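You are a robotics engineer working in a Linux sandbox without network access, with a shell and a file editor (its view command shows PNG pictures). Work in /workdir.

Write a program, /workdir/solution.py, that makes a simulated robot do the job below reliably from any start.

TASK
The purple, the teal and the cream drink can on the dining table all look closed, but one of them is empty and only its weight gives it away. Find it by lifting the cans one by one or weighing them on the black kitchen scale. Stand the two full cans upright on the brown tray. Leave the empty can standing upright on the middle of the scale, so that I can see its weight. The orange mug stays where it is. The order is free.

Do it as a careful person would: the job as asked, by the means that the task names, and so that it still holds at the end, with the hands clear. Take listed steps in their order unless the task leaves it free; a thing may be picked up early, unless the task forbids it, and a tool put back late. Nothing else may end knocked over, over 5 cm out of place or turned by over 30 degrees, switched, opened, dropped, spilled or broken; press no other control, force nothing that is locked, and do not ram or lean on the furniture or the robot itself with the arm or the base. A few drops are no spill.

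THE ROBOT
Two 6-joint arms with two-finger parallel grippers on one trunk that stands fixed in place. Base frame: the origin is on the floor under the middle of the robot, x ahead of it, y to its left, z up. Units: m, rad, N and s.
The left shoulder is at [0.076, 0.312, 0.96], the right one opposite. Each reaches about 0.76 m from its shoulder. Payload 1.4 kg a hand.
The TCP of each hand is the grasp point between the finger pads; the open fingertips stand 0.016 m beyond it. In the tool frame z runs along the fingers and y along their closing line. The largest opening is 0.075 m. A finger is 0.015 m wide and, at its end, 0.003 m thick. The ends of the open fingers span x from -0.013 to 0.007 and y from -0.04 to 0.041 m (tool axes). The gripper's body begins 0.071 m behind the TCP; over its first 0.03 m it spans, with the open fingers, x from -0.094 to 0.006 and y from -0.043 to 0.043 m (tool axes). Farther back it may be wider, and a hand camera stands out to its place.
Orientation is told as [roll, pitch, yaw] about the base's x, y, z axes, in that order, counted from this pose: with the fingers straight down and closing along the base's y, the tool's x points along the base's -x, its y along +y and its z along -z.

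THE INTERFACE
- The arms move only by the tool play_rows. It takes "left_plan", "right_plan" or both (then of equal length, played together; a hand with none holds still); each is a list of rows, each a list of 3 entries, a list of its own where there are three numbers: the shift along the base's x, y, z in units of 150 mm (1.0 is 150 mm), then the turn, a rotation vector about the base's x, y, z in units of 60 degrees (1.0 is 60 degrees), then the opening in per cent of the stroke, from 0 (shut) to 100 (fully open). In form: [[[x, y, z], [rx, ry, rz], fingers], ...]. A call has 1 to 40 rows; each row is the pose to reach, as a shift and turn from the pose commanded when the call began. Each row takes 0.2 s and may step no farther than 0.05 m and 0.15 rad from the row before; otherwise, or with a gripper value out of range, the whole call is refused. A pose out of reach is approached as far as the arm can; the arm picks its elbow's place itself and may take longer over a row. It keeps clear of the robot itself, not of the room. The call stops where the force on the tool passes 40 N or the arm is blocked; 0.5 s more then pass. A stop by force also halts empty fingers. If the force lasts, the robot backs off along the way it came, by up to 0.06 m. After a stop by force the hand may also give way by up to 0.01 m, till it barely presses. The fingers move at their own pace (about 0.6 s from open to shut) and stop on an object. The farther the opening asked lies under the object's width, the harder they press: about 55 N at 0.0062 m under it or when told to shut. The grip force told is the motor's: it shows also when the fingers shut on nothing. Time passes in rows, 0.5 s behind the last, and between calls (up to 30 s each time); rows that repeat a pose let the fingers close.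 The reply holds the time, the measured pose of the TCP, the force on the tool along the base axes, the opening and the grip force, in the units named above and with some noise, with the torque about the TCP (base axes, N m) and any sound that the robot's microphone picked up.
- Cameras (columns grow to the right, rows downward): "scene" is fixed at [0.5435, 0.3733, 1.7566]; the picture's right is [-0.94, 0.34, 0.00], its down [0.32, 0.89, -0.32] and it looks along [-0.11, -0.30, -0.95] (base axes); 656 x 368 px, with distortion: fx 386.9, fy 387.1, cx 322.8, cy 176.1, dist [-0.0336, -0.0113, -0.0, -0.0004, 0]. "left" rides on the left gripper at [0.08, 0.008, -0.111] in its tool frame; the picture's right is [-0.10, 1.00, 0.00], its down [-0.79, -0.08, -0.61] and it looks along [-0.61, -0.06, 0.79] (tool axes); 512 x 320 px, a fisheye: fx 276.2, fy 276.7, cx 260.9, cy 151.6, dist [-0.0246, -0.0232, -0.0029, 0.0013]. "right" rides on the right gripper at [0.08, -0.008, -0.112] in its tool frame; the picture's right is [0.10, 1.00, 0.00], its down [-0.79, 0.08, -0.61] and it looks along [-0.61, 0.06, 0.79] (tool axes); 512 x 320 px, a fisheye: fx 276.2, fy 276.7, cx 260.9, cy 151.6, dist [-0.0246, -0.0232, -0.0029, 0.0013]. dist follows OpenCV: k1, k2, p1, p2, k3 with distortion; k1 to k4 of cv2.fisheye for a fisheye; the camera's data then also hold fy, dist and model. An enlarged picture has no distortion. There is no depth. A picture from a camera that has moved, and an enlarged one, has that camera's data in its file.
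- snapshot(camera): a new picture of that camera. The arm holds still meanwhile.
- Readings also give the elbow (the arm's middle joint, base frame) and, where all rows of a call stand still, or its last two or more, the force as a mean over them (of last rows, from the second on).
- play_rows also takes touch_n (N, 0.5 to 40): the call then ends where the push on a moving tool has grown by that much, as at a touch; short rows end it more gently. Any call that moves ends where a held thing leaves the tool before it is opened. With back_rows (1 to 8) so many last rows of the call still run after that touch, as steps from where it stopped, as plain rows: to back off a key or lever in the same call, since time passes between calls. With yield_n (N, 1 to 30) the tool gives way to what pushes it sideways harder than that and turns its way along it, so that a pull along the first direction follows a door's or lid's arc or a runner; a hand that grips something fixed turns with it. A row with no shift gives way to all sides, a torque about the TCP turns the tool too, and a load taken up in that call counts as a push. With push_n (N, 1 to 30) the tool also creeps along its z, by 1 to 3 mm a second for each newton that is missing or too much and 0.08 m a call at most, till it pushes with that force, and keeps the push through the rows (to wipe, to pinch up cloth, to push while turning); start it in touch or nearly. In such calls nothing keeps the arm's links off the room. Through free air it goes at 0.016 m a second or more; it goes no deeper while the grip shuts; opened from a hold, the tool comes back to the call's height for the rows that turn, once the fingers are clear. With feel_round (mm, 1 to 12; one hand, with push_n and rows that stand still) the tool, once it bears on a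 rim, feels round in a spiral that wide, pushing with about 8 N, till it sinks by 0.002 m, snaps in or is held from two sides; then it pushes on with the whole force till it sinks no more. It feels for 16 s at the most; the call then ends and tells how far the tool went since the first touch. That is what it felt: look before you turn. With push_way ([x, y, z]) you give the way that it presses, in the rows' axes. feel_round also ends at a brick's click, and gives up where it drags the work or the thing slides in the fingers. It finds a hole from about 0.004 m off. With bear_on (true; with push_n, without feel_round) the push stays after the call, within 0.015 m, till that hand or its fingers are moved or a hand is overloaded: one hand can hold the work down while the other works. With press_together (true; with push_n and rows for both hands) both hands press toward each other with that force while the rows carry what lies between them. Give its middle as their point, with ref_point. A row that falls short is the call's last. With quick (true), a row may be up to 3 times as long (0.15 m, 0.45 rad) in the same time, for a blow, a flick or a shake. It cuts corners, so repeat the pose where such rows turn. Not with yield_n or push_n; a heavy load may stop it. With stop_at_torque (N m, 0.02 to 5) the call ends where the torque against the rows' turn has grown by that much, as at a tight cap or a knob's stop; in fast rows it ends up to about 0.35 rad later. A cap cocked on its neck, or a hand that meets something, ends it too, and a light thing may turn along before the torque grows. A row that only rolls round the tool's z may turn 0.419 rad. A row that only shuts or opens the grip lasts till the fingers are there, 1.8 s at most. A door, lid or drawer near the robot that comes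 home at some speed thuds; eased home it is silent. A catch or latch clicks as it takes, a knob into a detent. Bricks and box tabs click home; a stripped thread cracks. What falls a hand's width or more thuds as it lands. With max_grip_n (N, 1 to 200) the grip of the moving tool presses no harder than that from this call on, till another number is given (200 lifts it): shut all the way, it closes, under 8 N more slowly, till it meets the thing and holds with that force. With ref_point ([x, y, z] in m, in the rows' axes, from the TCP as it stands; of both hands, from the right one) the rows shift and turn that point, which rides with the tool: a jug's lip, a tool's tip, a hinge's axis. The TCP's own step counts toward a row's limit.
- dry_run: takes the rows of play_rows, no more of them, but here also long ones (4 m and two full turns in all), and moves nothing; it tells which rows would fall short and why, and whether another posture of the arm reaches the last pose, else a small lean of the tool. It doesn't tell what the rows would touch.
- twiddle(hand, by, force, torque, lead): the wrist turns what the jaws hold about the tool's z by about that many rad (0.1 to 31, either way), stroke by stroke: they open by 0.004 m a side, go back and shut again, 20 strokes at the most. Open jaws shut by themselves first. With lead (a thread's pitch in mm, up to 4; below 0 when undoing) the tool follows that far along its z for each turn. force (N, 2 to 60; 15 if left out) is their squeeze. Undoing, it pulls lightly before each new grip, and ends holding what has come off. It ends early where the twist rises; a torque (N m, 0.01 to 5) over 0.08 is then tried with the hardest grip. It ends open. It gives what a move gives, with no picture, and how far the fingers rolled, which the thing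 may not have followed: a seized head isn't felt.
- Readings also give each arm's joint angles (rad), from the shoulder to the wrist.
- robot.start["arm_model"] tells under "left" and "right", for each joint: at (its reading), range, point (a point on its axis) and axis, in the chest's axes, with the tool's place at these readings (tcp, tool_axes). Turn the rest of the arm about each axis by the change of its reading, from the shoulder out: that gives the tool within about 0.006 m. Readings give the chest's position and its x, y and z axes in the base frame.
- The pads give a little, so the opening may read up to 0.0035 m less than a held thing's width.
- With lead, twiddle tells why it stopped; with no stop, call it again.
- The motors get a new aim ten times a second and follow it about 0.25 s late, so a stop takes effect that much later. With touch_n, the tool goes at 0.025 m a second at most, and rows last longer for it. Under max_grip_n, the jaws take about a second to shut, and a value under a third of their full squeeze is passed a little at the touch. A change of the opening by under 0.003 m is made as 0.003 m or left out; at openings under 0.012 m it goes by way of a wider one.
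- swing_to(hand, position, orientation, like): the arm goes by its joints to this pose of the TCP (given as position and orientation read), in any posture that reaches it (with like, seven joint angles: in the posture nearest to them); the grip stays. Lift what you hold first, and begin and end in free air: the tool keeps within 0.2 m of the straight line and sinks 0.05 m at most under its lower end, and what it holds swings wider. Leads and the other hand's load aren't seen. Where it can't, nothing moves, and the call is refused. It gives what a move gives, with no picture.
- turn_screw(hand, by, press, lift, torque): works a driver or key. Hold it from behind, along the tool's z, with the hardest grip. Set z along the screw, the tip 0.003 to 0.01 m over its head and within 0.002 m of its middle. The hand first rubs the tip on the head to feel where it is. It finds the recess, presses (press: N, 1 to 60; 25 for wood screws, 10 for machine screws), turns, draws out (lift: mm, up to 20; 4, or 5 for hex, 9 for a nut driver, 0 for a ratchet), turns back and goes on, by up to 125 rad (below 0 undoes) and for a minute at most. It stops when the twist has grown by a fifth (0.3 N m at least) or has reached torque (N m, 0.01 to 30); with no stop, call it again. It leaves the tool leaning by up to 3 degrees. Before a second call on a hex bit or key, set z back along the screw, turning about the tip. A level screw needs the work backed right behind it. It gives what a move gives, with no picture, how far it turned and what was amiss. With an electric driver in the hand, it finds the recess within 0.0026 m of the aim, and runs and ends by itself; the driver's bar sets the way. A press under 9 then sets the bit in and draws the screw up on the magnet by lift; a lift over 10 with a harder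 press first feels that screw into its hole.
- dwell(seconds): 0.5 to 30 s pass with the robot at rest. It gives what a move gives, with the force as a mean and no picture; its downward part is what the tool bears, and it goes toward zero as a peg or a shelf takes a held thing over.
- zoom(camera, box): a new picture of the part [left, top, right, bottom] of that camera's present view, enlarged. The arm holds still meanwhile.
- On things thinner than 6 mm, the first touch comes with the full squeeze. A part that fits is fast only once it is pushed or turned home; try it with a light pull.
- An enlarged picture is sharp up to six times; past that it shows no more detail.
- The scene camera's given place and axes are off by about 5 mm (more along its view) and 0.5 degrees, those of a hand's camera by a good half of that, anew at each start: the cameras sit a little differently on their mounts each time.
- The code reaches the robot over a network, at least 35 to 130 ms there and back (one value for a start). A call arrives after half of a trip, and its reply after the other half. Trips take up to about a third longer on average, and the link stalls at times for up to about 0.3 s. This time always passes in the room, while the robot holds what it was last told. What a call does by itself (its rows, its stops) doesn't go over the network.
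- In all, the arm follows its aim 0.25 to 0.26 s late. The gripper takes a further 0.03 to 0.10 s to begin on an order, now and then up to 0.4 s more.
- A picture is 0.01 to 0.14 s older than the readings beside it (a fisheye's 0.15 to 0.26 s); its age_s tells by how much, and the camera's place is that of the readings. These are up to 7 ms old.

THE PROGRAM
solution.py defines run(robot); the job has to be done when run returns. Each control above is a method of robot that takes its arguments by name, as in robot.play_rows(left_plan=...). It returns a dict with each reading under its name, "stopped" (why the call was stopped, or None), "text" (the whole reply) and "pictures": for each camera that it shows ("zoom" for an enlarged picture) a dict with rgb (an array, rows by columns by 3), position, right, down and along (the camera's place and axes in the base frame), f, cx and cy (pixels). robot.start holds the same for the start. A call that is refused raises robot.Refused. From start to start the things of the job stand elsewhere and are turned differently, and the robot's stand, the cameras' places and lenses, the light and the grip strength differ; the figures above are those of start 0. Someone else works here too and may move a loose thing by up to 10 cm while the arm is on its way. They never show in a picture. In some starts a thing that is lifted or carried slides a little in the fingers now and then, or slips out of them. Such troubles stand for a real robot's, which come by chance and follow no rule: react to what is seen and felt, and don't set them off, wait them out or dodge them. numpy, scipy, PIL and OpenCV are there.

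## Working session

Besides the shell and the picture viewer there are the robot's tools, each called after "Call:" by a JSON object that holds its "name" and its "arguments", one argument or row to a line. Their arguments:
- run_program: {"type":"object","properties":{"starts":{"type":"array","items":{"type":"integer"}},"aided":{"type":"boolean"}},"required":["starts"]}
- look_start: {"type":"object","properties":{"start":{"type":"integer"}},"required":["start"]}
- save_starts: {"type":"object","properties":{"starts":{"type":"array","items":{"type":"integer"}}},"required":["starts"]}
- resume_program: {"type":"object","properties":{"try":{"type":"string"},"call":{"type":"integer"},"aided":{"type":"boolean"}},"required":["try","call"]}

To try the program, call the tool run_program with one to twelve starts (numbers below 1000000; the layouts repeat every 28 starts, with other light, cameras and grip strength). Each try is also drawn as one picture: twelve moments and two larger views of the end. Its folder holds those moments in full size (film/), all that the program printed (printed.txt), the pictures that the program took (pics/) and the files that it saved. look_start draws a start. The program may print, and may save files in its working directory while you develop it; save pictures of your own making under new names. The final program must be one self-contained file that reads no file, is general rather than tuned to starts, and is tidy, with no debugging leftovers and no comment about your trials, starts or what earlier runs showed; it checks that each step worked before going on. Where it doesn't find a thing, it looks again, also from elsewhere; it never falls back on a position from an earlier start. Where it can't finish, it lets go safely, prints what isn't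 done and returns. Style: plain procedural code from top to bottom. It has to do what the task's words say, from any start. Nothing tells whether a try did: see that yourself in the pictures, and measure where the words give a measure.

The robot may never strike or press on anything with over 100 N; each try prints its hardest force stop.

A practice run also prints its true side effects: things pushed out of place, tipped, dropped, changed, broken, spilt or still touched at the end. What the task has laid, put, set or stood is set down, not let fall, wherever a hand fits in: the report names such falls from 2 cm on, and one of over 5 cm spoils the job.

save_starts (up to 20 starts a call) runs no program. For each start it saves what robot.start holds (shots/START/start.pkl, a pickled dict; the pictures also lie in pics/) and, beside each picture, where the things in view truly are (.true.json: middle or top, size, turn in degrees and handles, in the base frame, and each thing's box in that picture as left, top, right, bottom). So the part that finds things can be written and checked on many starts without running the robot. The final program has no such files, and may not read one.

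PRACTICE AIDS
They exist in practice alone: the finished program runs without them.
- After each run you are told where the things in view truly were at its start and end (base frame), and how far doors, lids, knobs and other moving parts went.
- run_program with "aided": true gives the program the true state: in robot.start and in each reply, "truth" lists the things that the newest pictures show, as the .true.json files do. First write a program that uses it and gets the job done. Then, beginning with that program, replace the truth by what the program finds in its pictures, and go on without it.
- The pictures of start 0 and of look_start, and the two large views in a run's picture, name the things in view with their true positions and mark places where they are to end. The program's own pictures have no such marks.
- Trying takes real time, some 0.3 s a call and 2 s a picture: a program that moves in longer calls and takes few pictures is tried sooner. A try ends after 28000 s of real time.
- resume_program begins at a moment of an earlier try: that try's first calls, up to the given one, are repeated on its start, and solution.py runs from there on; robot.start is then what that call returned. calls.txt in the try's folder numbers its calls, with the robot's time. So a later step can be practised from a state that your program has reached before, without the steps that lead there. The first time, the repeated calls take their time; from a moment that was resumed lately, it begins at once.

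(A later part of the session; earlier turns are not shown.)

```bash
cd /workdir && cat main.py | sed -n 1,560p
```

```text
"""Find the empty drink can, stand it on the scale, and stand the two full cans on the tray."""
import itertools
from types import SimpleNamespace as Record

import cv2
import numpy as np
from scipy.spatial import ConvexHull
from scipy.spatial.transform import Rotation

UP = np.array([0., 0., 1.])

# Sizes of the things (m)
TABLE = .747
CAN_R, CAN_H, BODY_H, LID_R, MUG_R = .033, .122, .105, .0273, .037
TRAY_HALF, TRAY_RIM, TRAY_FLOOR, TRAY_WALL = np.array([.12, .07]), .022, .008, .008
SCALE_HALF, SCALE_TOP = np.array([.11, .085]), .018
DISPLAY_HALF, DISPLAY_AT, PAN_AT = np.array([.013, .03]), .086, -.018

# The arms (m, rad)
SIDE = {'left': 1, 'right': -1}
UPPER_ARM, FOREARM, FOREARM_BEND, WRIST_LINK = .264, .2522, .24, .074
WRIST, STROKE = np.array([-.044, 0, -.166]), .075
TRUNK_FRONT, TRUNK_TOP = .15, .93
STIFFNESS = np.array([80, 80, 80, 10, 10, 10])
STICTION = np.radians([.15, .55, .45, .35, .25, .15])
ERROR_SPREAD = np.r_[np.radians([.6, 1.2, .8, 1.5, 1.3, 2.5]), .011, .011, .008]
LOOK_NOISE = np.array([.002, .002, .002, .008, .008, .008])
HAND_BALLS = np.array([  # x, y, z in tool axes, and radius
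    [-.003, .040, .008, .009], [-.010, .048, -.022, .014], [-.020, .052, -.058, .020],
    [-.003, -.040, .008, .009], [-.010, -.048, -.022, .014], [-.020, -.052, -.058, .020],
    [-.020, 0, -.090, .030], [-.044, 0, -.130, .035], [-.044, 0, -.190, .045],
    [.040, 0, -.115, .012], [.087, 0, -.120, .018]])

# Handling (m, rad, N)
GRIP_HEIGHT, GRIP_FORCE, OVERSHOOT = .09, 20, .004
CARRY_HEIGHT = TABLE + .042
CLEAR_HEIGHT = TABLE + .24
WORK_MIDDLE, WORK_HALF = np.array([.56, .02, TABLE]), np.array([.34, .38])
TILTS = np.radians(np.arange(25, 76, 5))
SWERVES = np.radians(np.arange(-60, 61, 10))
LEAST_LEEWAY, AMPLE_LEEWAY = .010, .030
HEAVY = 1.8
MOST_ROUNDS, MOST_SETBACKS = 20, 6


# ---------------------------------------------------------------- geometry

def turn(vector):
    return Rotation.from_rotvec(vector).as_matrix()


def turn_between(new, old):
    return Rotation.from_matrix(new @ np.linalg.inv(old)).as_rotvec()


def level(angle):
    return np.stack([np.cos(angle), np.sin(angle), np.zeros_like(angle)], -1)


def apart(a, b):
    return np.linalg.norm((np.asarray(a) - b)[..., :2], axis=-1)


def at_height(point, height):
    return np.array([point[0], point[1], height])


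def hand_axes(yaw, tilt):
    """Tool axes, as columns, of a hand that faces yaw and is tilted forward from straight down."""
    yaw, tilt = np.broadcast_arrays(np.asarray(yaw, float), np.asarray(tilt, float))
    sin, cos = np.sin(tilt)[..., None], np.cos(tilt)[..., None]
    return np.stack([-cos * level(yaw) - sin * UP, level(yaw + np.pi / 2), sin * level(yaw) - cos * UP], -1)


def box_axes(box):
    return level(np.array([box.yaw, box.yaw + np.pi / 2]))


def inset(box, points):
    """How far the points lie inside the outline of the tray or the scale."""
    return (box.half - np.abs((points - box.centre) @ box_axes(box).T)).min(-1)


def arc_outline(centre, radius, angles):
    """Outlines are rows of a point and the line's direction there."""
    return np.hstack([centre + radius * level(angles), level(angles + np.pi / 2)])


def ring_outline(centre, radius, count=120):
    return arc_outline(centre, radius, np.linspace(0, 2 * np.pi, count, endpoint=False))


def box_outline(centre, yaw, half, corner=.014, step=.005):
    axes, rows = level(np.array([yaw, yaw + np.pi / 2])), []
    for k, side in itertools.product((0, 1), (-1, 1)):
        for along in np.arange(corner - half[k], half[k] - corner + 1e-6, step):
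            rows.append(np.r_[centre + along * axes[k] + side * half[1 - k] * axes[1 - k], axes[k]])
    return np.array(rows)


def top_outline(foot):
    return np.vstack([ring_outline(foot + CAN_H * UP, LID_R, 82), ring_outline(foot + BODY_H * UP, CAN_R, 82)])


def can_outline(foot, eye):
    """The rim, the rings and the two flanks of a standing can, as they show from the eye. From above, no flanks."""
    top = foot + CAN_H * UP
    bearing = np.arctan2(*(eye - top)[1::-1])
    graze = np.arccos(CAN_R / max(apart(eye, top), CAN_R))
    if apart(eye, top) < .2 * (eye - top)[2]:
        return top_outline(foot)
    parts = [ring_outline(top, LID_R, 40)]
    for depth, radius, count in ((.0085, .0297, 10), (.017, CAN_R, 20), (.106, CAN_R, 14)):
        parts.append(arc_outline(top - depth * UP, radius, bearing + np.linspace(-.85, .85, count) * graze))
    depth = np.r_[np.linspace(.006, .015, 4), np.linspace(.018, .105, 36)][:, None]
    slope = .42 * (depth < .017)
    for out in level(bearing + np.array([-graze, graze])):
        parts.append(np.hstack([top + (CAN_R - (.017 - depth) * slope) * out - depth * UP, UP - slope * out]))
    return np.vstack(parts)


def rim_outline(box):
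    return box_outline(box.centre, box.yaw, box.half - .002)


def outline_of(feet, boxes, eye):
    return np.vstack([can_outline(foot, eye) for foot in feet] + [rim_outline(box) for box in boxes])


# ---------------------------------------------------------------- pictures

def project(camera, points):
    offset = np.asarray(points, float) - camera['position']
    x, y, z = offset @ camera['right'], offset @ camera['down'], offset @ camera['along']
    k = camera.get('dist')
    if camera.get('model') == 'fisheye':
        radius = np.maximum(np.hypot(x, y), 1e-9)
        angle = np.minimum(np.arctan2(radius, z), 1.4)
        gain = angle * np.polyval([k[3], k[2], k[1], k[0], 1], angle ** 2) / radius
    else:
        gain = 1 / np.maximum(z, 1e-3)
        if k is not None:
            gain = gain * np.polyval([k[4], k[1], k[0], 1], np.minimum((x * x + y * y) * gain ** 2, 1.6))
    return np.stack([camera['cx'] + camera['f'] * x * gain,
                     camera['cy'] + camera.get('fy', camera['f']) * y * gain], -1)


def in_view(camera, pixels):
    return ((pixels > 2) & (pixels < np.array(camera['rgb'].shape[1::-1]) - 3)).all(-1)


def camera_axes(camera):
    return np.stack([camera['right'], camera['down'], camera['along']], -1)


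def displaced(camera, motion, pivot):
    """The camera after a shift (motion[:3]) and a turn about the pivot (motion[3:])."""
    rotation = turn(motion[3:6])
    right, down, along = (rotation @ camera_axes(camera)).T
    position = pivot + rotation @ (camera['position'] - pivot) + motion[:3]
    return dict(camera, position=position, right=right, down=down, along=along)


def sample(image, pixels):
    grid = np.asarray(pixels, np.float32).reshape(-1, pixels.shape[-2], 2)
    return cv2.remap(image, grid, None, cv2.INTER_LINEAR).reshape(pixels.shape[:-1] + image.shape[2:])


def edges_of(rgb):
    """Per pixel: the squared colour gradient, and its direction as a vector of twice the angle."""
    lab = cv2.cvtColor(rgb.astype(np.float32) / 255, cv2.COLOR_RGB2Lab) * np.float32([1, 2, 2])
    lab = cv2.GaussianBlur(lab, (0, 0), .8)
    gx, gy = cv2.Sobel(lab, -1, 1, 0) / 8, cv2.Sobel(lab, -1, 0, 1) / 8
    xx, yy, xy = (gx * gx).sum(-1), (gy * gy).sum(-1), (gx * gy).sum(-1)
    return np.dstack([xx + yy, xx - yy, 2 * xy])


def directions(edges, faint=4):
    return edges[..., 1:] / (edges[..., :1] + faint)


def doubled(normals):
    return np.stack([normals[:, 0] ** 2 - normals[:, 1] ** 2, 2 * normals[:, 0] * normals[:, 1]], -1)


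def trace(camera, outline):
    """Pixels and normals of an outline in the picture."""
    pixels = project(camera, outline[:, :3])
    along = project(camera, outline[:, :3] + 1e-4 * outline[:, 3:]) - pixels
    along /= np.maximum(np.linalg.norm(along, axis=-1, keepdims=True), 1e-12)
    return pixels, along[:, ::-1] * [-1, 1]


def support(camera, edges, outline):
    """The share of an outline that edges in the picture bear out."""
    pixels, normals = trace(camera, outline)
    total = (directions(sample(edges, pixels)) * doubled(normals)).sum()
    return total / max(in_view(camera, pixels).sum(), .5 * len(pixels))


def snap_to_edges(edges, curve, values, spread, reaches):
    """Adjust the values until curve(values) lies on edges, searching so many pixels to each side."""
    values = np.array(values, float)
    for reach in reaches:
        pixels, normals = curve(values)
        offsets = np.arange(-reach, reach + .01, .5)
        found = sample(edges, pixels[:, None] + offsets[None, :, None] * normals[:, None])
        across = np.maximum((found[..., 1:] * doubled(normals)[:, None]).sum(-1), 0)
        peak = (across >= np.roll(across, 1, 1)) & (across > np.roll(across, -1, 1))
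        merit = peak * across / (found[..., 0] + 4) * (1 + np.log1p(across / 9) / 4) * np.exp(-(offsets / reach) ** 2)
        row, best = np.arange(len(pixels)), merit[:, 1:-1].argmax(1) + 1
        before, on, after = (np.sqrt(across[row, best + k]) for k in (-1, 0, 1))
        gaps = offsets[best] + np.clip((after - before) / np.maximum(2 * on - before - after, 1e-6), -1, 1) / 4
        slopes = np.stack([((curve(values + 1e-3 * nudge)[0] - pixels) * normals).sum(-1) / 1e-3
                           for nudge in np.diag(spread)], -1)
        step = np.zeros(len(values))
        for _ in range(4):
            weight = merit[row, best] / (1 + ((gaps - slopes @ step) / (reach / 4 + .2)) ** 2) / 4
            step = np.linalg.solve(slopes.T @ (weight[:, None] * slopes) + np.eye(len(values)),
                                   slopes.T @ (weight * gaps) - values / spread)
        values += step * spread
    return values


def top_view(camera, centre, half, pixel, yaw=0.):
    """A level patch of the room, redrawn as from straight above, and the place of each pixel."""
    ahead, left = np.meshgrid(np.arange(-half[0], half[0], pixel), np.arange(-half[1], half[1], pixel))
    places = centre + ahead[..., None] * level(yaw) + left[..., None] * level(yaw + np.pi / 2)
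    pixels = project(camera, places).astype(np.float32)
    return cv2.remap(camera['rgb'], pixels, None, cv2.INTER_CUBIC, borderMode=cv2.BORDER_REPLICATE), places


def match(field, outline, pixel):
    """For each pixel of a top view, how well a level outline fits when centred there."""
    radius = int(np.abs(outline[:, :2]).max() / pixel) + 2
    stencil = np.zeros((2 * radius + 1, 2 * radius + 1, 2), np.float32)
    column, row = np.round(outline[:, :2].T / pixel).astype(int) + radius
    np.add.at(stencil, (row, column), -doubled(outline[:, 3:]) / len(outline))
    return sum(cv2.filter2D(field[..., k], -1, stencil[..., k], borderType=cv2.BORDER_CONSTANT) for k in (0, 1))


def search_cans(camera, centre, half):
    """Standing cans within a level patch, best first, as (support, foot)."""
    view, places = top_view(camera, centre + CAN_H * UP, np.add(half, CAN_R), .0015)
    fit = match(directions(edges_of(view)), ring_outline(0 * UP, LID_R - .0005), .0015)
    edges = edges_of(camera['rgb'])
    peaks = (fit == cv2.dilate(fit, np.ones((5, 5)))) & (fit > .3) & (np.abs(places - centre)[..., :2] < half).all(-1)

    def outline(foot):
        return can_outline(foot, camera['position'])

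    def refined(foot):
        shift = snap_to_edges(edges, lambda shift: trace(camera, outline(foot + np.r_[shift, 0])),
                              [0, 0], np.array([.003, .003]), (3, 2, 2))
        return foot + np.r_[shift, 0]

    def best_apart(feet, distance):
        kept = []
        for score, foot in sorted(((support(camera, edges, outline(foot)), foot) for foot in feet), key=lambda item: -item[0]):
            if all(apart(foot, other) > distance for _, other in kept):
                kept.append((score, foot))
        return kept

    return best_apart([refined(foot) for _, foot in best_apart(places[peaks] - CAN_H * UP, .003)[:30]], 1.8 * CAN_R)


def is_mug(camera, foot):
    """Whether the round thing there has the mug's wide rim rather than a can's lid."""
    field = directions(edges_of(top_view(camera, foot + CAN_H * UP, (.055, .055), .001)[0]), faint=40)
    rim, lid = (match(field, ring_outline(0 * UP, radius), .001).max() for radius in (MUG_R, LID_R - .0005))
    return rim > lid + .1


def search_box(camera, centre, half, box_half, height):
    """The rectangle of that size, plain inside, that fits best within a level patch."""
    view, places = top_view(camera, at_height(centre, height), np.add(half, box_half[0]), .002)
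    field = directions(edges_of(view))
    clutter = np.maximum(cv2.blur(np.linalg.norm(field, axis=-1), (60, 60)) - .5, 0)
    field = cv2.GaussianBlur(field, (0, 0), 1.)
    best = Record(score=-1)
    for yaw in np.radians(np.arange(0, 180, 3)):
        fit = match(field, box_outline(0 * UP, yaw, box_half - .002, step=.002), .002) - 2 * clutter
        if fit.max() > best.score:
            best = Record(score=fit.max(), centre=places.reshape(-1, 3)[fit.argmax()], yaw=yaw, half=box_half)
    return best


def align_view(camera, edges, pivot, feet, boxes):
    """The motion of a hand camera about the pivot under which cans and boxes fit its picture, and how well."""
    outline = outline_of(feet, boxes, camera['position'])
    middle = outline[:, :3].mean(0)
    view = (middle - camera['position']) / np.linalg.norm(middle - camera['position'])
    side = np.cross(view, UP) / np.linalg.norm(view[:2])
    field = cv2.GaussianBlur(directions(edges), (0, 0), .8)
    shifts = np.array(list(itertools.product(np.arange(-56., 57, 2), repeat=2)))
    guesses, results = [], []
    for nearer, roll, dip in itertools.product(np.arange(-.024, .025, .008), (-.07, 0, .07), (-.06, 0, .06)):
        guess = displaced(camera, np.r_[nearer * view, roll * view + dip * side], middle)
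        pixels, normals = trace(guess, outline)
        fit = (sample(field, pixels + shifts[:, None]) * doubled(normals)).sum((1, 2))
        guesses.append((fit.max(), guess, shifts[fit.argmax()]))
    for _, guess, shift in sorted(guesses, key=lambda item: -item[0])[:6]:
        axes, eye = camera_axes(guess)[:, :2], guess['position']
        swung = [project(displaced(guess, np.r_[0, 0, 0, 1e-3 * axis], eye), middle) for axis in axes.T]
        angles = np.linalg.solve((swung - project(guess, middle)).T / 1e-3, shift)
        rotation = turn_between(turn(axes @ angles) @ camera_axes(guess), camera_axes(camera))
        motion = np.r_[eye - pivot - turn(rotation) @ (camera['position'] - pivot), rotation]
        results.append(refine_view(camera, edges, pivot, feet, boxes, motion, (5, 4, 3, 2, 2)))
    return max(results, key=lambda item: item[1])


def refine_view(camera, edges, pivot, feet, boxes, motion, reaches):
    """The same, starting from a motion that is nearly right."""
    def seen(motion):
        moved = displaced(camera, motion, pivot)
        return moved, outline_of(feet, boxes, moved['position'])

    motion = snap_to_edges(edges, lambda motion: trace(*seen(motion)), motion, np.repeat([.015, .07], 3), reaches)
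    moved, outline = seen(motion)
    return motion, support(moved, edges, outline)


# ---------------------------------------------------------------- the arms

def arm_base(hand):
    return np.array([.06, .3 * SIDE[hand], .96])


def bearing_of(hand, points):
    offset = points - arm_base(hand)
    return np.arctan2(offset[..., 1], offset[..., 0])


def posture(hand, position, axes):
    """For hand poses: how small joint turns move the hand, and how far (m) the arm is from its limits."""
    wrist, fingers = position + axes @ WRIST, axes[..., 2]
    bearing = bearing_of(hand, wrist)
    out, side = level(bearing), level(bearing + np.pi / 2)
    pitch = np.arctan2((fingers * out).sum(-1), -fingers[..., 2])
    link = np.sin(pitch)[..., None] * out - np.cos(pitch)[..., None] * UP
    shoulder, knuckle = arm_base(hand) + .02 * out, wrist - WRIST_LINK * link
    ahead, above = ((knuckle - shoulder) * out).sum(-1), (knuckle - shoulder)[..., 2]
    span = np.hypot(ahead, above)
    opening = np.arccos(np.clip((UPPER_ARM ** 2 + span ** 2 - FOREARM ** 2) / (2 * UPPER_ARM * span), -1, 1))
    lean = np.arctan2(ahead, above) - opening
    elbow = shoulder + UPPER_ARM * (np.sin(lean)[..., None] * out + np.cos(lean)[..., None] * UP)
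    rise = np.arctan2((knuckle - elbow)[..., 2], ((knuckle - elbow) * out).sum(-1))
    bend = np.pi / 2 - pitch + rise - FOREARM_BEND
    leeway = np.min([UPPER_ARM + FOREARM - span, span - .10, .2 * (1.536 - np.abs(bend)), .2 * (lean + 1.3),
                     .2 * (.9 - np.abs((fingers * side).sum(-1))), apart(wrist, arm_base(hand)) - .10], 0)
    joints = [(arm_base(hand), UP + 0 * out), (shoulder, side), (elbow, side), (knuckle, side),
              (wrist, np.cross(side, link)), (wrist, fingers)]
    return np.stack([np.concatenate([np.cross(axis, position - point), axis], -1) for point, axis in joints], -1), leeway


def read_pose(reading, hand):
    axes = Rotation.from_euler('xyz', reading[hand + '_orientation']).as_matrix() @ hand_axes(0, 0)
    return np.array(reading[hand + '_position']), axes


def error_map(job, hand, position, axes):
    """How joint offsets and a shift of the base displace the hand from the pose that the motors read."""
    effect = posture(hand, position, axes)[0]
    effect[..., :3, :] -= posture(hand, *read_pose(job.robot.start, hand))[0][:3]
    return np.concatenate([effect, np.broadcast_to(np.eye(6, 3), effect.shape[:-1] + (3,))], -1)


def misplacement(job, hand, position, axes):
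    return error_map(job, hand, position, axes) @ job.arms[hand].errors


def calibrate(arm):
    """Estimate the arm's errors from all that its camera has measured so far."""
    effects = np.vstack([effect / LOOK_NOISE[:, None] * ERROR_SPREAD for effect, _ in arm.looks])
    measured = np.concatenate([motion / LOOK_NOISE for _, motion in arm.looks])
    arm.errors = ERROR_SPREAD * np.linalg.solve(effects.T @ effects + np.eye(len(ERROR_SPREAD)), effects.T @ measured)


def true_pose(job, hand):
    position, axes = read_pose(job.reading, hand)
    error = misplacement(job, hand, position, axes)
    return position + error[:3], turn(error[3:]) @ axes


def play(job, hand, steps, **options):
    """Play rows of shift and turn (m, rad). A stop is a setback."""
    arm = job.arms[hand]
    rows = [[list(step[:3] / .15), list(step[3:] / (np.pi / 3)), arm.opening] for step in steps]
    job.reading = job.robot.play_rows(**{hand + '_plan': rows}, **options)
    stop = job.reading['stopped'] or ''
    if arm.grip and ('left the tool' in stop or not is_gripping(job, hand)):
        arm.grip, arm.load = None, 0.
        raise RuntimeError('the can slipped out of the fingers')
    if stop:
        raise RuntimeError(f'the {hand} arm {stop}')


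def lead(arm, effects, steps, load):
    """What to add to each step so that the soft, sticking joints really make it, while the load changes."""
    changes = np.diff(steps, axis=0, prepend=steps[:1])
    lags = []
    for effect, change, weight in zip(effects, changes, np.linspace(arm.load, load, len(steps))):
        arm.heading = np.clip(arm.heading + np.linalg.pinv(effect) @ change / .003, -1, 1)
        lags.append(effect @ (STICTION * arm.heading + effect[2] * weight / STIFFNESS))
    arm.load = load
    return np.array(lags) - lags[0]


def move(job, hand, poses, pace=.03, load=None, **options):
    """Take the hand through the given true poses, by so much a row. With load, that is what it bears at the end."""
    arm = job.arms[hand]
    origin, origin_axes = read_pose(job.reading, hand)
    steps = [np.zeros(6)]
    for position, axes in poses:
        error = misplacement(job, hand, position, axes)
        error = misplacement(job, hand, position - error[:3], turn(-error[3:]) @ axes)
        goal = np.r_[position - error[:3] - origin, turn_between(turn(-error[3:]) @ axes, origin_axes)]
        change = goal - steps[-1]
        count = int(max(np.linalg.norm(change[:3]) / pace, np.linalg.norm(change[3:]) / .1)) + 1
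        steps += list(np.linspace(steps[-1], goal, (count if load is None else max(count, 5)) + 1)[1:])
    steps = np.array(steps[:41])
    effects = posture(hand, origin + steps[:, :3], turn(steps[:, 3:]) @ origin_axes)[0]
    play(job, hand, (steps + lead(arm, effects, steps, arm.load if load is None else load))[1:], **options)


def settle(job, hand, position, axes, pace=.02):
    """Move to a pose, and make up for what is left undone."""
    for _ in range(3):
        move(job, hand, [(position, axes)], pace)
        job.note('carried', hand, true_pose(job, hand)[0] - position)
        if np.linalg.norm(true_pose(job, hand)[0] - position) < .004:
            break


def creep(job, hand, position, axes):
    """Move slowly near the cans, and stop at a push that the joints' friction can't account for."""
    effect = posture(hand, position, axes)[0]
    friction = np.linalg.norm(np.abs(np.linalg.pinv(effect.T)[:3]) @ (STICTION * STIFFNESS))
    move(job, hand, [(position, axes)], .005, touch_n=float(np.clip(2.2 * friction, 15, 40)))


def set_fingers(job, hand, opening):
    job.arms[hand].opening = opening
    play(job, hand, [np.zeros(6)] * 4, max_grip_n=GRIP_FORCE)


def is_gripping(job, hand):
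    return job.reading[hand + '_grip_width'] > 1.4 * LID_R and job.reading[hand + '_gripper_force'] > GRIP_FORCE / 4


def drawn_in(hand, bearing):
    return at_height(arm_base(hand) + .29 * level(bearing), TABLE + .28), hand_axes(bearing, .35)


def swing(job, hand, bearing):
    """Draw the empty hand in, high over the table, and swing it to that bearing."""
    job.arms[hand].parked = False
    start = bearing_of(hand, true_pose(job, hand)[0])
    move(job, hand, [drawn_in(hand, start)])
    move(job, hand, [drawn_in(hand, b) for b in np.linspace(start, bearing, int(abs(bearing - start) / .28) + 2)[1:]])


def park(job, hand):
    """Put the arm out to its side, where it hides nothing from the scene camera."""
    if not job.arms[hand].parked:
        swing(job, hand, .95 * SIDE[hand])
        job.arms[hand].parked = True


# ---------------------------------------------------------------- looking

def zoom_on(job, centre, half, pixel):
    """An enlarged scene picture of a box-shaped piece of the room, with pixels of about that size (m)."""
    scene = job.robot.start['pictures']['scene']
    pixels = project(scene, centre + np.array(list(itertools.product((-1, 1), repeat=3))) * half)
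    size = np.array(scene['rgb'].shape[1::-1])
    low = np.clip(pixels.min(0), 0, size - 40)
    high = np.clip(pixels.max(0), low + 40, size)
    camera = job.robot.zoom(camera='scene', box=[int(v) for v in (*low, *high)])['pictures']['zoom']
    gain = min(1., np.linalg.norm(centre - camera['position']) / camera['f'] / pixel)
    return dict(camera, rgb=cv2.resize(camera['rgb'], None, fx=gain, fy=gain, interpolation=cv2.INTER_AREA),
                f=camera['f'] * gain, cx=(camera['cx'] + .5) * gain - .5, cy=(camera['cy'] + .5) * gain - .5)


def floor_at(job, point):
    if job.tray and inset(job.tray, point) > 0:
        return TABLE + TRAY_FLOOR
    return TABLE + SCALE_TOP if job.scale and inset(job.scale, point) > 0 else TABLE


def on_floor(job, camera, foot):
    """Slide a can that was seen at a guessed height along its line of sight, onto what it stands on."""
    sight = foot + CAN_H * UP - camera['position']
    return foot + sight * (floor_at(job, foot) - foot[2]) / sight[2]


def face_display(job, scale):
    """Turn the scale's axes so that the first points at its display."""
    camera = zoom_on(job, scale.centre, [.12, .12, 0], .0007)
    fits = []
    for yaw in (scale.yaw, scale.yaw + np.pi):
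        view, _ = top_view(camera, scale.centre + DISPLAY_AT * level(yaw), DISPLAY_HALF + .01, .0007, yaw)
        outline = box_outline(0 * UP, 0., DISPLAY_HALF, corner=.002, step=.0007)
        fits.append(match(cv2.GaussianBlur(directions(edges_of(view)), (0, 0), 1.), outline, .0007).max())
    scale.yaw += np.pi * np.argmax(fits)
    job.note('display', fits)


def find_scale_and_tray(job, camera, least=.6):
    """Note where the picture shows the scale and the tray. Tells whether one was found at a new place."""
    edges = edges_of(camera['rgb'])

    def find(old, other, half, height):
        patch = (WORK_MIDDLE, WORK_HALF) if old is None else (old.centre, (.08, .08))
        box = search_box(camera, *patch, half, height)
        stays = -1 if old is None else support(camera, edges, rim_outline(old))
        job.note('box', box, stays)
        if box.score < max(least, stays + .15) or (other is not None and apart(box.centre, other.centre) < .14):
            return None
        return box if old is None or apart(box.centre, old.centre) > .008 else None

    scale = find(job.scale, job.tray, SCALE_HALF, TABLE + SCALE_TOP)
    if scale:
        face_display(job, scale)
        job.scale = scale
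    tray = find(job.tray, job.scale, TRAY_HALF, TABLE + TRAY_RIM)
    job.tray = tray or job.tray
    return bool(scale or tray)


def check_can(job, foot):
    """The foot of a can that stands about there, from a close scene picture; None if there is none."""
    camera = zoom_on(job, foot + CAN_H / 2 * UP, [.07, .07, .06], .0013)
    for score, found in search_cans(camera, foot, (.025, .025))[:1]:
        score = (score + support(camera, edges_of(camera['rgb']), top_outline(found))) / 2
        job.note('can', 0, score, foot)
        if score > .6 and not is_mug(camera, found):
            return found
    return None


def likely_cans(job, camera, least):
    found = search_cans(camera, WORK_MIDDLE, WORK_HALF)[:6]
    return [on_floor(job, camera, foot) for score, foot in found if score > least]


def add_cans(job, feet, guesses, sure=False):
    """Add further standing cans to the list of feet: those guesses that are sure or that a closer look bears out."""
    for guess in guesses:
        if len(feet) < len(job.cans) and all(apart(guess, other) > 1.6 * CAN_R for other in feet):
            foot = check_can(job, at_height(guess, floor_at(job, guess)))
            if foot is not None or sure:
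                feet.append(guess if foot is None else foot)


def hand_picture(job, hand):
    """A picture from the hand, with the camera put where it is believed to be truly."""
    camera = job.robot.snapshot(camera=hand)['pictures'][hand]
    position, axes = read_pose(job.reading, hand)
    return displaced(camera, misplacement(job, hand, position, axes), position)
```

```bash
cd /workdir && cat main.py | sed -n 560,1100p
```

```text
    return displaced(camera, misplacement(job, hand, position, axes), position)


def overlook(job, hand, bearing, feet):
    """A picture of the table from the raised hand, lined up with the things already found."""
    swing(job, hand, bearing)
    move(job, hand, [(drawn_in(hand, bearing)[0], hand_axes(bearing, 0))])
    camera, pivot = hand_picture(job, hand), true_pose(job, hand)[0]
    park(job, hand)
    boxes = [box for box in (job.tray, job.scale) if box]
    if feet or boxes:
        camera = displaced(camera, align_view(camera, edges_of(camera['rgb']), pivot, feet, boxes)[0], pivot)
    return camera


def views(job, feet):
    """The whole scene picture. Then, for looking again, closer ones of parts of it, and some from the hands."""
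    yield job.robot.snapshot(camera='scene')['pictures']['scene'], False
    for signs in itertools.product((-1, 1), repeat=2):
        yield zoom_on(job, WORK_MIDDLE + np.r_[.4 * WORK_HALF * signs, .06], np.r_[.6 * WORK_HALF, .06], .0013), False
    for inward, hand in itertools.product((.3, 0), SIDE):
        yield overlook(job, hand, bearing_of(hand, WORK_MIDDLE) - inward * SIDE[hand], feet), True


def survey(job):
    """With the arms parked, find the scale, the tray and all three cans."""
    feet = []
    for k, (camera, from_hand) in enumerate(views(job, feet)):
        if k == 0 or not (job.tray and job.scale):
            find_scale_and_tray(job, camera, .75 if from_hand else .6)
        add_cans(job, feet, [can.foot for can in job.cans if k == 0 and can.foot is not None])
        add_cans(job, feet, likely_cans(job, camera, .65 if from_hand else .35), sure=from_hand)
        if job.tray and job.scale and len(feet) == len(job.cans):
            break
    else:
        raise RuntimeError(f'only {len(feet)} of the cans were found standing' if job.tray and job.scale else
                           'the scale and the tray were not both found')
    if job.cans[0].foot is None:
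        feet.sort(key=lambda foot: -foot[1])
    else:
        known = np.array([can.foot for can in job.cans])
        feet = min(itertools.permutations(feet), key=lambda order: np.sqrt(apart(order, known)).sum())
    for can, foot in zip(job.cans, feet):
        can.doubted = can.doubted and apart(foot, can.foot) < .01
        can.foot = foot
    job.table_points += list(feet) + [box.centre + (box.half - .03) * signs @ box_axes(box)
                                      for box in (job.tray, job.scale) for signs in itertools.product((-1, 1), repeat=2)]


def glance(job, carried):
    """While a can is carried: whether the scale, the tray or another can is seen to have been moved."""
    camera = job.robot.snapshot(camera='scene')['pictures']['scene']
    changed = find_scale_and_tray(job, camera)
    edges = edges_of(camera['rgb'])
    for can in job.cans:
        if can is not carried and support(camera, edges, can_outline(can.foot, camera['position'])) < .4:
            feet = [other.foot for other in job.cans if other is not can]
            add_cans(job, feet, likely_cans(job, camera, .55))
            if len(feet) == len(job.cans) and .01 < apart(feet[-1], can.foot) < .12:
                can.foot, changed = feet[-1], True
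    return changed


def sight_can(job, hand, can):
    """Measure a standing can with the hand camera, which also calibrates the arm. Gives the can's foot."""
    arm = job.arms[hand]
    camera = hand_picture(job, hand)
    edges, pivot = edges_of(camera['rgb']), true_pose(job, hand)[0]
    motion, score = align_view(camera, edges, pivot, [can.foot], [])
    job.note('sight', hand, score, motion)
    unsure = score < .65 or np.linalg.norm(motion[:3]) > .015
    if score < .5 or (unsure and not can.doubted and check_can(job, can.foot) is None):
        can.doubted = True
        raise RuntimeError('the can is not where it was seen')
    feet, boxes = [other.foot for other in job.cans], [job.tray, job.scale]
    motion, _ = refine_view(camera, edges, pivot, feet, boxes, motion, (12, 10, 8, 6, 5, 4, 3, 2))
    close, score = refine_view(camera, edges, pivot, [can.foot], [], motion, (3, 2, 2))
    grip = can.foot + GRIP_HEIGHT * UP
    in_hand = true_pose(job, hand)[1].T @ turn(-close[3:]) @ (grip - pivot - close[:3])
    effect = error_map(job, hand, *read_pose(job.reading, hand))
    arm.looks.append((effect, effect @ arm.errors + motion))
    calibrate(arm)
    position, axes = true_pose(job, hand)
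    job.note('sighted', hand, score, motion, close, position + axes @ in_hand - grip, arm.errors)
    return position + axes @ in_hand - GRIP_HEIGHT * UP


def label_views(job, hand, grip, slides):
    """The contrast on the near side of the held can, unrolled, if it has slid down by each of these lengths."""
    camera = hand_picture(job, hand)
    position, axes = true_pose(job, hand)
    foot, up = position + axes @ grip.foot, axes @ grip.up
    side = np.cross(up, camera['position'] - foot)
    side /= np.linalg.norm(side)
    angle, height = np.linspace(-.8, .8, 45)[:, None], np.arange(.02, CAN_H, .001)[:, None, None]
    radius = CAN_R - .42 * np.maximum(height - BODY_H, 0)
    surface = foot + height * up + radius * (np.cos(angle) * np.cross(side, up) + np.sin(angle) * side)
    pixels = project(camera, surface - np.reshape(slides, (-1, 1, 1, 1)) * up)
    shade = sample(cv2.GaussianBlur(np.sqrt(camera['rgb'].max(-1), dtype=np.float32), (0, 0), 1.2), pixels)
    shade[~in_view(camera, pixels)] = np.nan
    views = np.nan_to_num(np.tanh(2 * np.stack(np.gradient(shade, axis=(1, 2)), -1))).reshape(len(slides), -1)
    return views / np.maximum(np.linalg.norm(views, axis=1, keepdims=True), 1e-6)


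def follow_slide(job, hand, grip):
    """Measure how far the can has slid in the fingers since the last look, and allow for it."""
    slides = np.arange(-.003, .025, .001)
    views = label_views(job, hand, grip, slides)
    likeness = views @ grip.label
    job.note('slide', slides[likeness.argmax()], likeness.max())
    if likeness.max() > .3:
        grip.foot = grip.foot - slides[likeness.argmax()] * grip.up
        grip.label = views[likeness.argmax()]


def read_display(job):
    """How many digits the scale shows before its unit, or None if that can't be made out."""
    scale = job.scale
    centre = scale.centre + DISPLAY_AT * level(scale.yaw)
    camera = zoom_on(job, centre, [.045, .045, 0], .0004)
    view, places = top_view(camera, centre, DISPLAY_HALF + .01, .0005, scale.yaw)
    frame = box_outline(0 * UP, 0., DISPLAY_HALF, corner=.002, step=.0005)
    fit = match(cv2.GaussianBlur(directions(edges_of(view)), (0, 0), 1.5), frame, .0005)
    view, _ = top_view(camera, places.reshape(-1, 3)[fit.argmax()], DISPLAY_HALF - .0015, .0003, scale.yaw)
    grey = cv2.GaussianBlur(cv2.cvtColor(view, cv2.COLOR_RGB2GRAY), (0, 0), 1.).astype(np.float32)
    ink = cv2.morphologyEx(grey, cv2.MORPH_BLACKHAT, np.ones((15, 15)))
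    _, _, blots, _ = cv2.connectedComponentsWithStats(np.uint8(ink > .5 * np.percentile(ink, 97)))
    glyphs = (blots[1:, cv2.CC_STAT_WIDTH] > .007 / .0003).sum()
    job.note('reading', view, ink, fit.max(), glyphs)
    return glyphs - 1 if fit.max() > .4 and 2 <= glyphs <= 4 else None


# ---------------------------------------------------------------- planning

def can_gap(points, feet):
    """The least distance from points to the cans with those feet."""
    gaps = [np.full(points.shape[:-1], 1.)]
    for foot in feet:
        beside, above = apart(points, foot) - CAN_R, points[..., 2] - foot[2] - CAN_H
        gaps.append(np.hypot(np.maximum(beside, 0), np.maximum(above, 0)) + np.minimum(np.maximum(beside, above), 0))
    return np.min(gaps, 0)


def leeway(job, hand, position, axes, others):
    """For hand poses: the least of the arm's room to its limits and the hand's to cans, table and trunk."""
    position = position + 0 * axes[..., 0]
    axes = axes + 0 * position[..., None]
    error = misplacement(job, hand, position, axes)
    reach = posture(hand, position - error[..., :3], axes - np.cross(error[..., 3:, None], axes, axis=-2))[1]
    balls = position[..., None, :] + HAND_BALLS[:, :3] @ np.swapaxes(axes, -1, -2)
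    floor = TABLE + TRAY_RIM * (np.maximum(inset(job.tray, balls), inset(job.scale, balls)) > -.03)
    trunk = np.maximum(balls[..., 0] - TRUNK_FRONT, balls[..., 2] - TRUNK_TOP)
    room = np.min([can_gap(balls, others), balls[..., 2] - floor, trunk], 0) - HAND_BALLS[:, 3]
    return np.minimum(reach, room.min(-1)) - .004


def way_in(grip, axes):
    """The hand's places on its way to a grip: high above, two for looking, and the grip itself."""
    fingers = axes[..., 2]
    far = grip - .09 * fingers + .015 * UP
    high = far + np.maximum(CLEAR_HEIGHT - far[..., 2:], 0) * UP
    return [high, far, grip - .055 * fingers, grip + 0 * fingers]


def rate_grips(job, hand, feet, others):
    """For cans at those feet and for each tilt: the merit of the best grip, and its yaw."""
    grips = np.asarray(feet)[:, None, None] + GRIP_HEIGHT * UP
    yaws = bearing_of(hand, grips) + SWERVES + 0 * TILTS[:, None]
    axes = hand_axes(yaws, TILTS[:, None])
    places = way_in(grips, axes) + [grips + .04 * UP]
    room = np.min([leeway(job, hand, place, axes, others) for place in places], 0)
    merit = np.minimum(room, AMPLE_LEEWAY) - .003 * SWERVES ** 2 - .004 * (TILTS[:, None] - .75) ** 2
    return merit.max(-1), np.take_along_axis(yaws, merit.argmax(-1)[..., None], -1)[..., 0]


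def tray_spots(job, others):
    """Places on the tray and the room around them. A first can leaves room on its near side for a second."""
    offsets = np.array(list(itertools.product(np.arange(-.075, .0751, .005), (-.02, -.01, 0, .01, .02))))
    spots = at_height(job.tray.centre, TABLE + TRAY_FLOOR) + offsets @ box_axes(job.tray)
    room = np.minimum(inset(job.tray, spots) - TRAY_WALL, can_gap(spots, others)) - CAN_R
    if not any(inset(job.tray, foot) > 0 for foot in others):
        pairs = np.minimum(apart(spots[:, None], spots) - 2 * CAN_R, room)
        room = np.minimum(room, np.where(spots[:, :1] > spots[:, 0], pairs, -1).max(1))
    return spots[room > .002], room[room > .002]


def scale_middle(job):
    return job.scale.centre + PAN_AT * level(job.scale.yaw)


def scale_spots(job, others):
    """The middle of the scale, as long as no other can stands on it."""
    count = int(all(inset(job.scale, foot) < 0 for foot in others))
    return np.tile(scale_middle(job), (count, 1)), np.full(count, AMPLE_LEEWAY)


def over_table(job, points):
    """How far the points lie within the part of the table top that things were seen to stand on."""
    sides = ConvexHull(np.array(job.table_points)[:, :2]).equations
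    return -(points[..., :2] @ sides[:, :2].T + sides[:, 2]).max(-1)


def table_spots(job, others):
    spots = np.array(list(itertools.product(np.arange(.3, .6, .02), np.arange(-.3, .3, .02), [TABLE])))
    room = np.min([can_gap(spots, others), -inset(job.tray, spots), -inset(job.scale, spots)], 0) - CAN_R
    room = np.minimum(room, over_table(job, spots) + .02)
    return spots[room > .012], room[room > .012]


def weakest(a, b):
    """The lesser of two merits, with the other one to settle a tie."""
    return np.minimum(a, b) + .05 * np.minimum(np.maximum(a, b), AMPLE_LEEWAY)


def plan_to_spots(job, can, spots, room, hands, tilt):
    """The best way to stand the can on one of the spots. A tilt is given when the can is already held."""
    others = [other.foot for other in job.cans if other is not can]
    plans = [Record(merit=-1)]
    for hand in hands if len(spots) else ():
        here, yaws = rate_grips(job, hand, [can.foot], others)
        if tilt is not None:
            here = np.where(TILTS == tilt, AMPLE_LEEWAY, -1)
        there, end_yaws = rate_grips(job, hand, spots, others)
        merit = weakest(here, weakest(there, room[:, None]))
        k, j = np.unravel_index(merit.argmax(), merit.shape)
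        plans.append(Record(can=can, others=others, hand=hand, tilt=TILTS[j], yaw=yaws[0, j],
                            spot=spots[k], end_yaw=end_yaws[k, j], merit=merit[k, j]))
    return max(plans, key=lambda plan: plan.merit)


def plan_move(job, can, hands=tuple(SIDE), tilt=None):
    """The best move for a can: to its goal, else to a place on the table from which it can go on later."""
    others = [other.foot for other in job.cans if other is not can]
    spots, room = (tray_spots if goal_of(job, can) == 'tray' else scale_spots)(job, others)
    plan = plan_to_spots(job, can, spots, room, hands, tilt)
    if plan.merit > LEAST_LEEWAY:
        return plan
    halts, halt_room = table_spots(job, others)
    must_leave = tilt is not None or floor_at(job, can.foot) > TABLE
    onward = np.full(len(halts), 0. if must_leave else -1.)
    for hand in SIDE if len(spots) and len(halts) else ():
        there = np.minimum(rate_grips(job, hand, spots, others)[0], room[:, None]).max(0)
        onward = np.maximum(onward, np.minimum(rate_grips(job, hand, halts, others)[0], there).max(1))
    detour = plan_to_spots(job, can, halts, np.minimum(halt_room, onward) - .01 * apart(halts, can.foot), hands, tilt)
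    if plan.merit > max(detour.merit - LEAST_LEEWAY, 0) or (detour.merit < 0 and not must_leave):
        return plan
    return detour


def plan_route(job, hand, start, end, tilt, others):
    """A way for the held can, as rows of x, y and yaw, low over flat ground and round the other cans."""
    middle = (start + end) / 2
    bends = middle + list(itertools.product(np.arange(-.2, .21, .025), np.arange(-.2, .21, .025), (0, -.4, .4)))
    share = np.linspace(0, 1, 9)[:, None, None]
    routes = np.concatenate([start + share * (bends - start), bends + share[1:] * (end - bends)]).swapaxes(0, 1)
    feet = routes * [1, 1, 0] + CARRY_HEIGHT * UP
    room = np.minimum(leeway(job, hand, feet + GRIP_HEIGHT * UP, hand_axes(routes[..., 2], tilt), others),
                      can_gap(feet, others) - CAN_R)
    room = np.minimum(room, over_table(job, feet) + AMPLE_LEEWAY)[:, 1:-1]
    over_rim = np.minimum(np.abs(inset(job.tray, feet)), np.abs(inset(job.scale, feet)))[:, 1:] < CAN_R
    length = (np.linalg.norm(np.diff(routes, axis=1) * [1, 1, .1], axis=-1) * (1 + 2 * over_rim)).sum(1)
    merit = np.minimum(room.min(1), .04) + .3 * np.minimum(room, .05).mean(1) - .04 * length
    return routes[merit.argmax()], room[merit.argmax()].min()


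# ---------------------------------------------------------------- handling

def approach(job, plan):
    """Bring the open hand to where its camera gets a first look at the can."""
    axes = hand_axes(plan.yaw, plan.tilt)
    high, far, _, _ = way_in(plan.can.foot + GRIP_HEIGHT * UP, axes)
    swing(job, plan.hand, bearing_of(plan.hand, high))
    move(job, plan.hand, [(high, axes)])
    creep(job, plan.hand, far, axes)


def take_up(job, plan):
    """Come up to the can under the hand camera's eye, and grip it."""
    hand, can = plan.hand, plan.can
    approach(job, plan)
    foot = sight_can(job, hand, can)
    first, plan = plan, plan_move(job, can, [hand])
    job.note('replan', plan.merit, getattr(plan, 'tilt', 0), getattr(plan, 'yaw', 0))
    if plan.merit < 0:
        raise RuntimeError(f'the {hand} arm has too little room for this can')
    if abs(plan.tilt - first.tilt) > .1 or abs(plan.yaw - first.yaw) > .2:
        withdraw(job, hand)
        approach(job, plan)
        foot = sight_can(job, hand, can)
    axes = hand_axes(plan.yaw, plan.tilt)
    settle(job, hand, way_in(foot + GRIP_HEIGHT * UP, axes)[2], axes)
    foot = sight_can(job, hand, can)
    for back in (.035, 0):
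        creep(job, hand, foot + GRIP_HEIGHT * UP - back * axes[:, 2], axes)
    job.note('at grip', hand, true_pose(job, hand)[0] - foot - GRIP_HEIGHT * UP)
    set_fingers(job, hand, 0)
    if not is_gripping(job, hand):
        raise RuntimeError('the fingers shut on nothing')
    position, reached = true_pose(job, hand)
    grip = Record(can=can, tilt=plan.tilt, foot=reached.T @ (foot - position), up=reached.T @ UP)
    grip.label = label_views(job, hand, grip, [0])[0]
    job.arms[hand].grip = grip
    can.felt.append(heft(job, hand, axes))


def heft(job, hand, axes):
    """Lift the can and feel its weight (N), by how far the soft joints give under it."""
    arm, start = job.arms[hand], true_pose(job, hand)[0]
    for height, load in ((.022, HEAVY), (.036, None)):
        move(job, hand, [(start + height * UP, axes)], .006, load)
        position, reached = true_pose(job, hand)
        effect = posture(hand, *read_pose(job.reading, hand))[0]
        short = np.linalg.solve(effect, np.r_[start + height * UP - position, turn_between(axes, reached)])
        give = effect[2] / STIFFNESS / STICTION
        arm.load += short / STICTION @ give / (give @ give)
        job.note('heft', hand, job.reading, position - start, arm.load)
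    weight, arm.load = arm.load, np.clip(arm.load, 0, 4.5)
    return weight


def carry(job, plan):
    """Carry the can to above its spot, minding that it stays in the fingers."""
    hand, grip = plan.hand, job.arms[plan.hand].grip
    position, axes = true_pose(job, hand)
    start = np.r_[(position + axes @ grip.foot)[:2], np.arctan2(-axes[0, 1], axes[1, 1])]
    route, room = plan_route(job, hand, start, np.r_[plan.spot[:2], plan.end_yaw], plan.tilt, plan.others)
    job.note('route', route, room)
    height = CARRY_HEIGHT if room > .003 else TABLE + CAN_H + .07
    for k, stretch in enumerate((route[:1], route[1:6], route[6:11], route[11:])):
        if k > 0:
            follow_slide(job, hand, grip)
        frames = hand_axes(stretch[:, 2], plan.tilt)
        move(job, hand, [(at_height(place, height) - axes @ grip.foot, axes) for place, axes in zip(stretch, frames)], .015)
        grip.can.foot = at_height(stretch[-1], TABLE)
        job.note('carried', hand, true_pose(job, hand)[0] + true_pose(job, hand)[1] @ grip.foot - at_height(stretch[-1], height))


def set_down(job, hand, spot, axes):
    """Lower the can in small steps till it sinks no more, hand its weight over, and let go."""
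    arm = job.arms[hand]
    follow_slide(job, hand, arm.grip)
    place = spot - axes @ arm.grip.foot + OVERSHOOT * np.cross(UP, axes[:, 1])
    move(job, hand, [(place + .022 * UP, axes)], .01)
    settle(job, hand, place + .012 * UP, axes, .004)
    heights = [true_pose(job, hand)[0][2]]
    while heights[-1] > place[2] - .03 and (len(heights) < 5 or heights[-5] - heights[-1] > .004):
        move(job, hand, [(at_height(place, heights[-1] - .005), axes)], .003)
        heights.append(true_pose(job, hand)[0][2])
    job.note('touch', hand, (np.array(heights) - place[2]) * 1e3, true_pose(job, hand)[0] - place)
    softness = (posture(hand, place, axes)[0][2] ** 2 / STIFFNESS).sum()
    arm.load -= 4 * .005 / softness
    move(job, hand, [true_pose(job, hand)], load=0)
    arm.grip.can.foot, arm.grip = spot, None
    set_fingers(job, hand, 100)
    withdraw(job, hand)


def withdraw(job, hand):
    """Rise clear of the cans with the open hand, drawing back as far as leaves the most room."""
    position, axes = true_pose(job, hand)
    back = np.cross(UP, axes[:, 1]) * np.array([.04, .02, .06, 0, .08, .1])[:, None]
    ends = at_height(position, max(CLEAR_HEIGHT, position[2])) + back
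    others = [can.foot for can in job.cans if apart(can.foot, position) > CAN_R]
    room = leeway(job, hand, np.linspace(position, ends, 7)[1:], axes, others).min(0)
    end = ends[np.minimum(room, LEAST_LEEWAY).argmax()]
    move(job, hand, [(position + .4 * (end - position), axes)], .005)
    move(job, hand, [(end, axes)], .015)


def get_off(job, hand):
    """With the can lost: halt the closing fingers, rise straight up off it, and only then open them."""
    job.arms[hand].opening = min(100, 100 * (job.reading[hand + '_grip_width'] + .01) / STROKE)
    position, axes = true_pose(job, hand)
    move(job, hand, [(at_height(position, max(position[2] + .01, CLEAR_HEIGHT - .04)), axes)], .01)
    set_fingers(job, hand, 100)


def deliver(job, hand):
    """Stand the held can where it belongs, or else on the table, planning anew if something is moved meanwhile."""
    grip = job.arms[hand].grip
    glance(job, grip.can)
    for _ in range(3):
        plan = plan_move(job, grip.can, [hand], grip.tilt)
        job.note('spot', plan.spot, plan.merit, grip.can.felt)
        carry(job, plan)
        if not glance(job, grip.can):
            break
    set_down(job, hand, plan.spot, hand_axes(plan.end_yaw, plan.tilt))


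def clear_hand(job, hand):
    """Put down what the hand still holds, get it out from among the things, and park it."""
    if job.arms[hand].grip:
        deliver(job, hand)
    if job.arms[hand].opening < 100:
        get_off(job, hand)
    if true_pose(job, hand)[0][2] < CLEAR_HEIGHT - .03:
        withdraw(job, hand)
    park(job, hand)


def let_go_safely(job, hand):
    """The last resort: stand a held can down right where it is."""
    if job.arms[hand].grip:
        position, axes = true_pose(job, hand)
        foot = position + axes @ job.arms[hand].grip.foot
        set_down(job, hand, at_height(foot, floor_at(job, foot)), axes)
    clear_hand(job, hand)


# ---------------------------------------------------------------- the job

def heaviness(can):
    """Above 0 for a can that seems full, below 0 for one that seems empty, 0 for one not yet weighed."""
    felt = np.mean(can.felt) - HEAVY if can.felt else 0
    return felt + (3 * np.mean([1 if digits > 2 else -1 for digits in can.shown]) if can.shown else 0)


def goal_of(job, can):
    """'scale' for the can that is most likely the empty one, else 'tray'."""
    weighed = any(other.felt for other in job.cans)
    return 'scale' if weighed and can is min(job.cans, key=heaviness) else 'tray'


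def in_place(job, can):
    if goal_of(job, can) == 'tray':
        return inset(job.tray, can.foot) > CAN_R + .003
    return apart(can.foot, scale_middle(job)) < .015


def work_round(job):
    """Look the table over, read the scale, and move one can on unless all are in place."""
    for hand in SIDE:
        clear_hand(job, hand)
    survey(job)
    on_scale = [can for can in job.cans if inset(job.scale, can.foot) > 0]
    if len(on_scale) == 1 and inset(job.scale, on_scale[0].foot) > CAN_R:
        digits = read_display(job)
        if digits:
            on_scale[0].shown.append(digits)
    job.undone = [can for can in job.cans if not in_place(job, can)]
    if job.undone:
        plans = [plan_move(job, can) for can in job.undone]
        job.note('plans', [(p.hand, str(p.spot[2]), p.tilt, p.yaw, p.merit) for p in plans if p.merit > -1])
        plan = plans[np.argmax([min(plan.merit, LEAST_LEEWAY) - .001 * k for k, plan in enumerate(plans)])]
        if plan.merit < 0:
            raise RuntimeError('no arm has room for the next move')
        take_up(job, plan)
        deliver(job, plan.hand)


def give_up(job):
    for hand in SIDE:
        try:
            let_go_safely(job, hand)
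        except (RuntimeError, job.robot.Refused) as setback:
            print('Setback:', setback)
    goals = [goal_of(job, can) for can in job.undone]
    if not any(can.felt for can in job.cans):
        print('Not done: no can has been weighed or put in its place.')
        return
    if 'scale' in goals:
        print('Not done: the empty can was not seen standing on the middle of the scale.')
    if 'tray' in goals:
        print(f"Not done: {goals.count('tray')} of the full cans not seen standing on the tray.")


def run(robot):
    cans = [Record(foot=None, felt=[], shown=[], doubted=False) for _ in range(3)]
    arms = {hand: Record(opening=100, parked=False, grip=None, looks=[], errors=0 * ERROR_SPREAD, load=0., heading=0)
            for hand in SIDE}
    job = Record(robot=robot, reading=robot.start, arms=arms, cans=cans, undone=cans, tray=None, scale=None,
                 table_points=[], note=getattr(robot, 'note'))
    setbacks = 0
    for _ in range(MOST_ROUNDS):
        try:
            work_round(job)
            setbacks = 0
        except (RuntimeError, robot.Refused) as setback:
            print('Setback:', str(setback)[:100])
            job.note('setback', str(setback))
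            setbacks += 1
        if not job.undone:
            print('Done: the full cans stand on the tray and the empty one on the scale.')
            return
        if setbacks == MOST_SETBACKS:
            break
    give_up(job)
```

```bash
cd /workdir && ls runs/014_*93* ; ls runs/014_*93*/film; cat calls.py; cat dbg.py; cat ed.py; cat clean.py
```

```text
calls.txt
film
film.png
log.pkl
pics
printed.txt
solution.py
00_0s.png
01_18s.png
02_41s.png
03_72s.png
04_92s.png
05_122s.png
06_148s.png
07_193s.png
08_242s.png
09_336s.png
10_414s.png
11_482s.png
import sys
from lg import *
def calls(L): return [e for e in L if e[0]!='note']
if __name__=='__main__':
    run,s,a,b=sys.argv[1:5]; C=calls(load(run,s))
    for n in range(int(a),int(b)+1):
        e=C[n]; r=e[2]; kw=e[1]
        h='left' if 'left_plan' in kw else 'right' if 'right_plan' in kw else None
        t='%d %s t=%.1f'%(n,e[0],r.get('time_s',-1))
        if h:
            P=kw[h+'_plan']; t+=' %s %d rows to %s f%d -> %s F%s w%.4f gf%.0f %s'%(h,len(P),mm(np.array(P[-1][0])*.15),P[-1][2],np.array(r[h+'_position']),r[h+'_force'],r[h+'_grip_width'],r[h+'_gripper_force'],(r['stopped'] or '')[:40])
            if 'sound' in r['text'] or 'heard' in r['text']: t+=' '+[l for l in r['text'].split('\n') if 'sound' in l or 'heard' in l][0][:80]
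        else: t+=' '+kw.get('camera','')+' w %.4f %.4f'%(r.get('left_grip_width',0),r.get('right_grip_width',0))
        if len(sys.argv)>5: t+=' '+' '.join('%s'%np.array(x['centre']) for x in r.get('truth',[]) if x['name'].endswith(' can'))
        print(t)


# ================= practice wrapper
_run = run
def run(robot):
    import pickle, traceback, copy
    log = []
    class Spy:
        start = robot.start
        Refused = robot.Refused
        def note(self, *a): log.append(('note', copy.deepcopy(a)))
        def __getattr__(self, name):
            def call(**kw):
                r = getattr(robot, name)(**kw); log.append((name, kw, r)); return r
            return call
    log.append(('start', {}, robot.start))
    try: _run(Spy())
    except Exception: print(traceback.format_exc()[-900:])
    finally: pickle.dump(log, open('log.pkl', 'wb'))
import re
def load(): return open('/workdir/main.py').read()
def sub(s,a,b,n=1):
    assert s.count(a)>=1,('missing',a[:60]); assert n!=1 or s.count(a)==1,('many',a[:60]); return s.replace(a,b)
def fn(s,name,new):
    m=re.search(r'^def %s\(.*?(?=^\S|\Z)'%name,s,re.S|re.M); assert m,name
    return s[:m.start()]+(new.strip('\n')+'\n\n\n' if new.strip() else '')+s[m.end():]
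def save(s):
    s=s.rstrip('\n')+'\n'; open('/workdir/main.py','w').write(s); open('/workdir/solution.py','w').write(s+open('/workdir/dbg.py').read())
"""main.py without its practice notes -> final.py"""
import re
s=open('/workdir/main.py').read()
s=re.sub(r"^ *job\.note\(.*\n","",s,flags=re.M)
s=s.replace(", note=getattr(robot, 'note')","").replace("str(setback)[:100]","setback")
assert 'note' not in s.replace('Note','')
open('/workdir/final.py','w').write(s)
for k,l in enumerate(s.split('\n')):
    if len(l)>120: print('long',k+1,len(l))
compile(s,'final','exec')
print(len(s.split('\n')),'lines')
```

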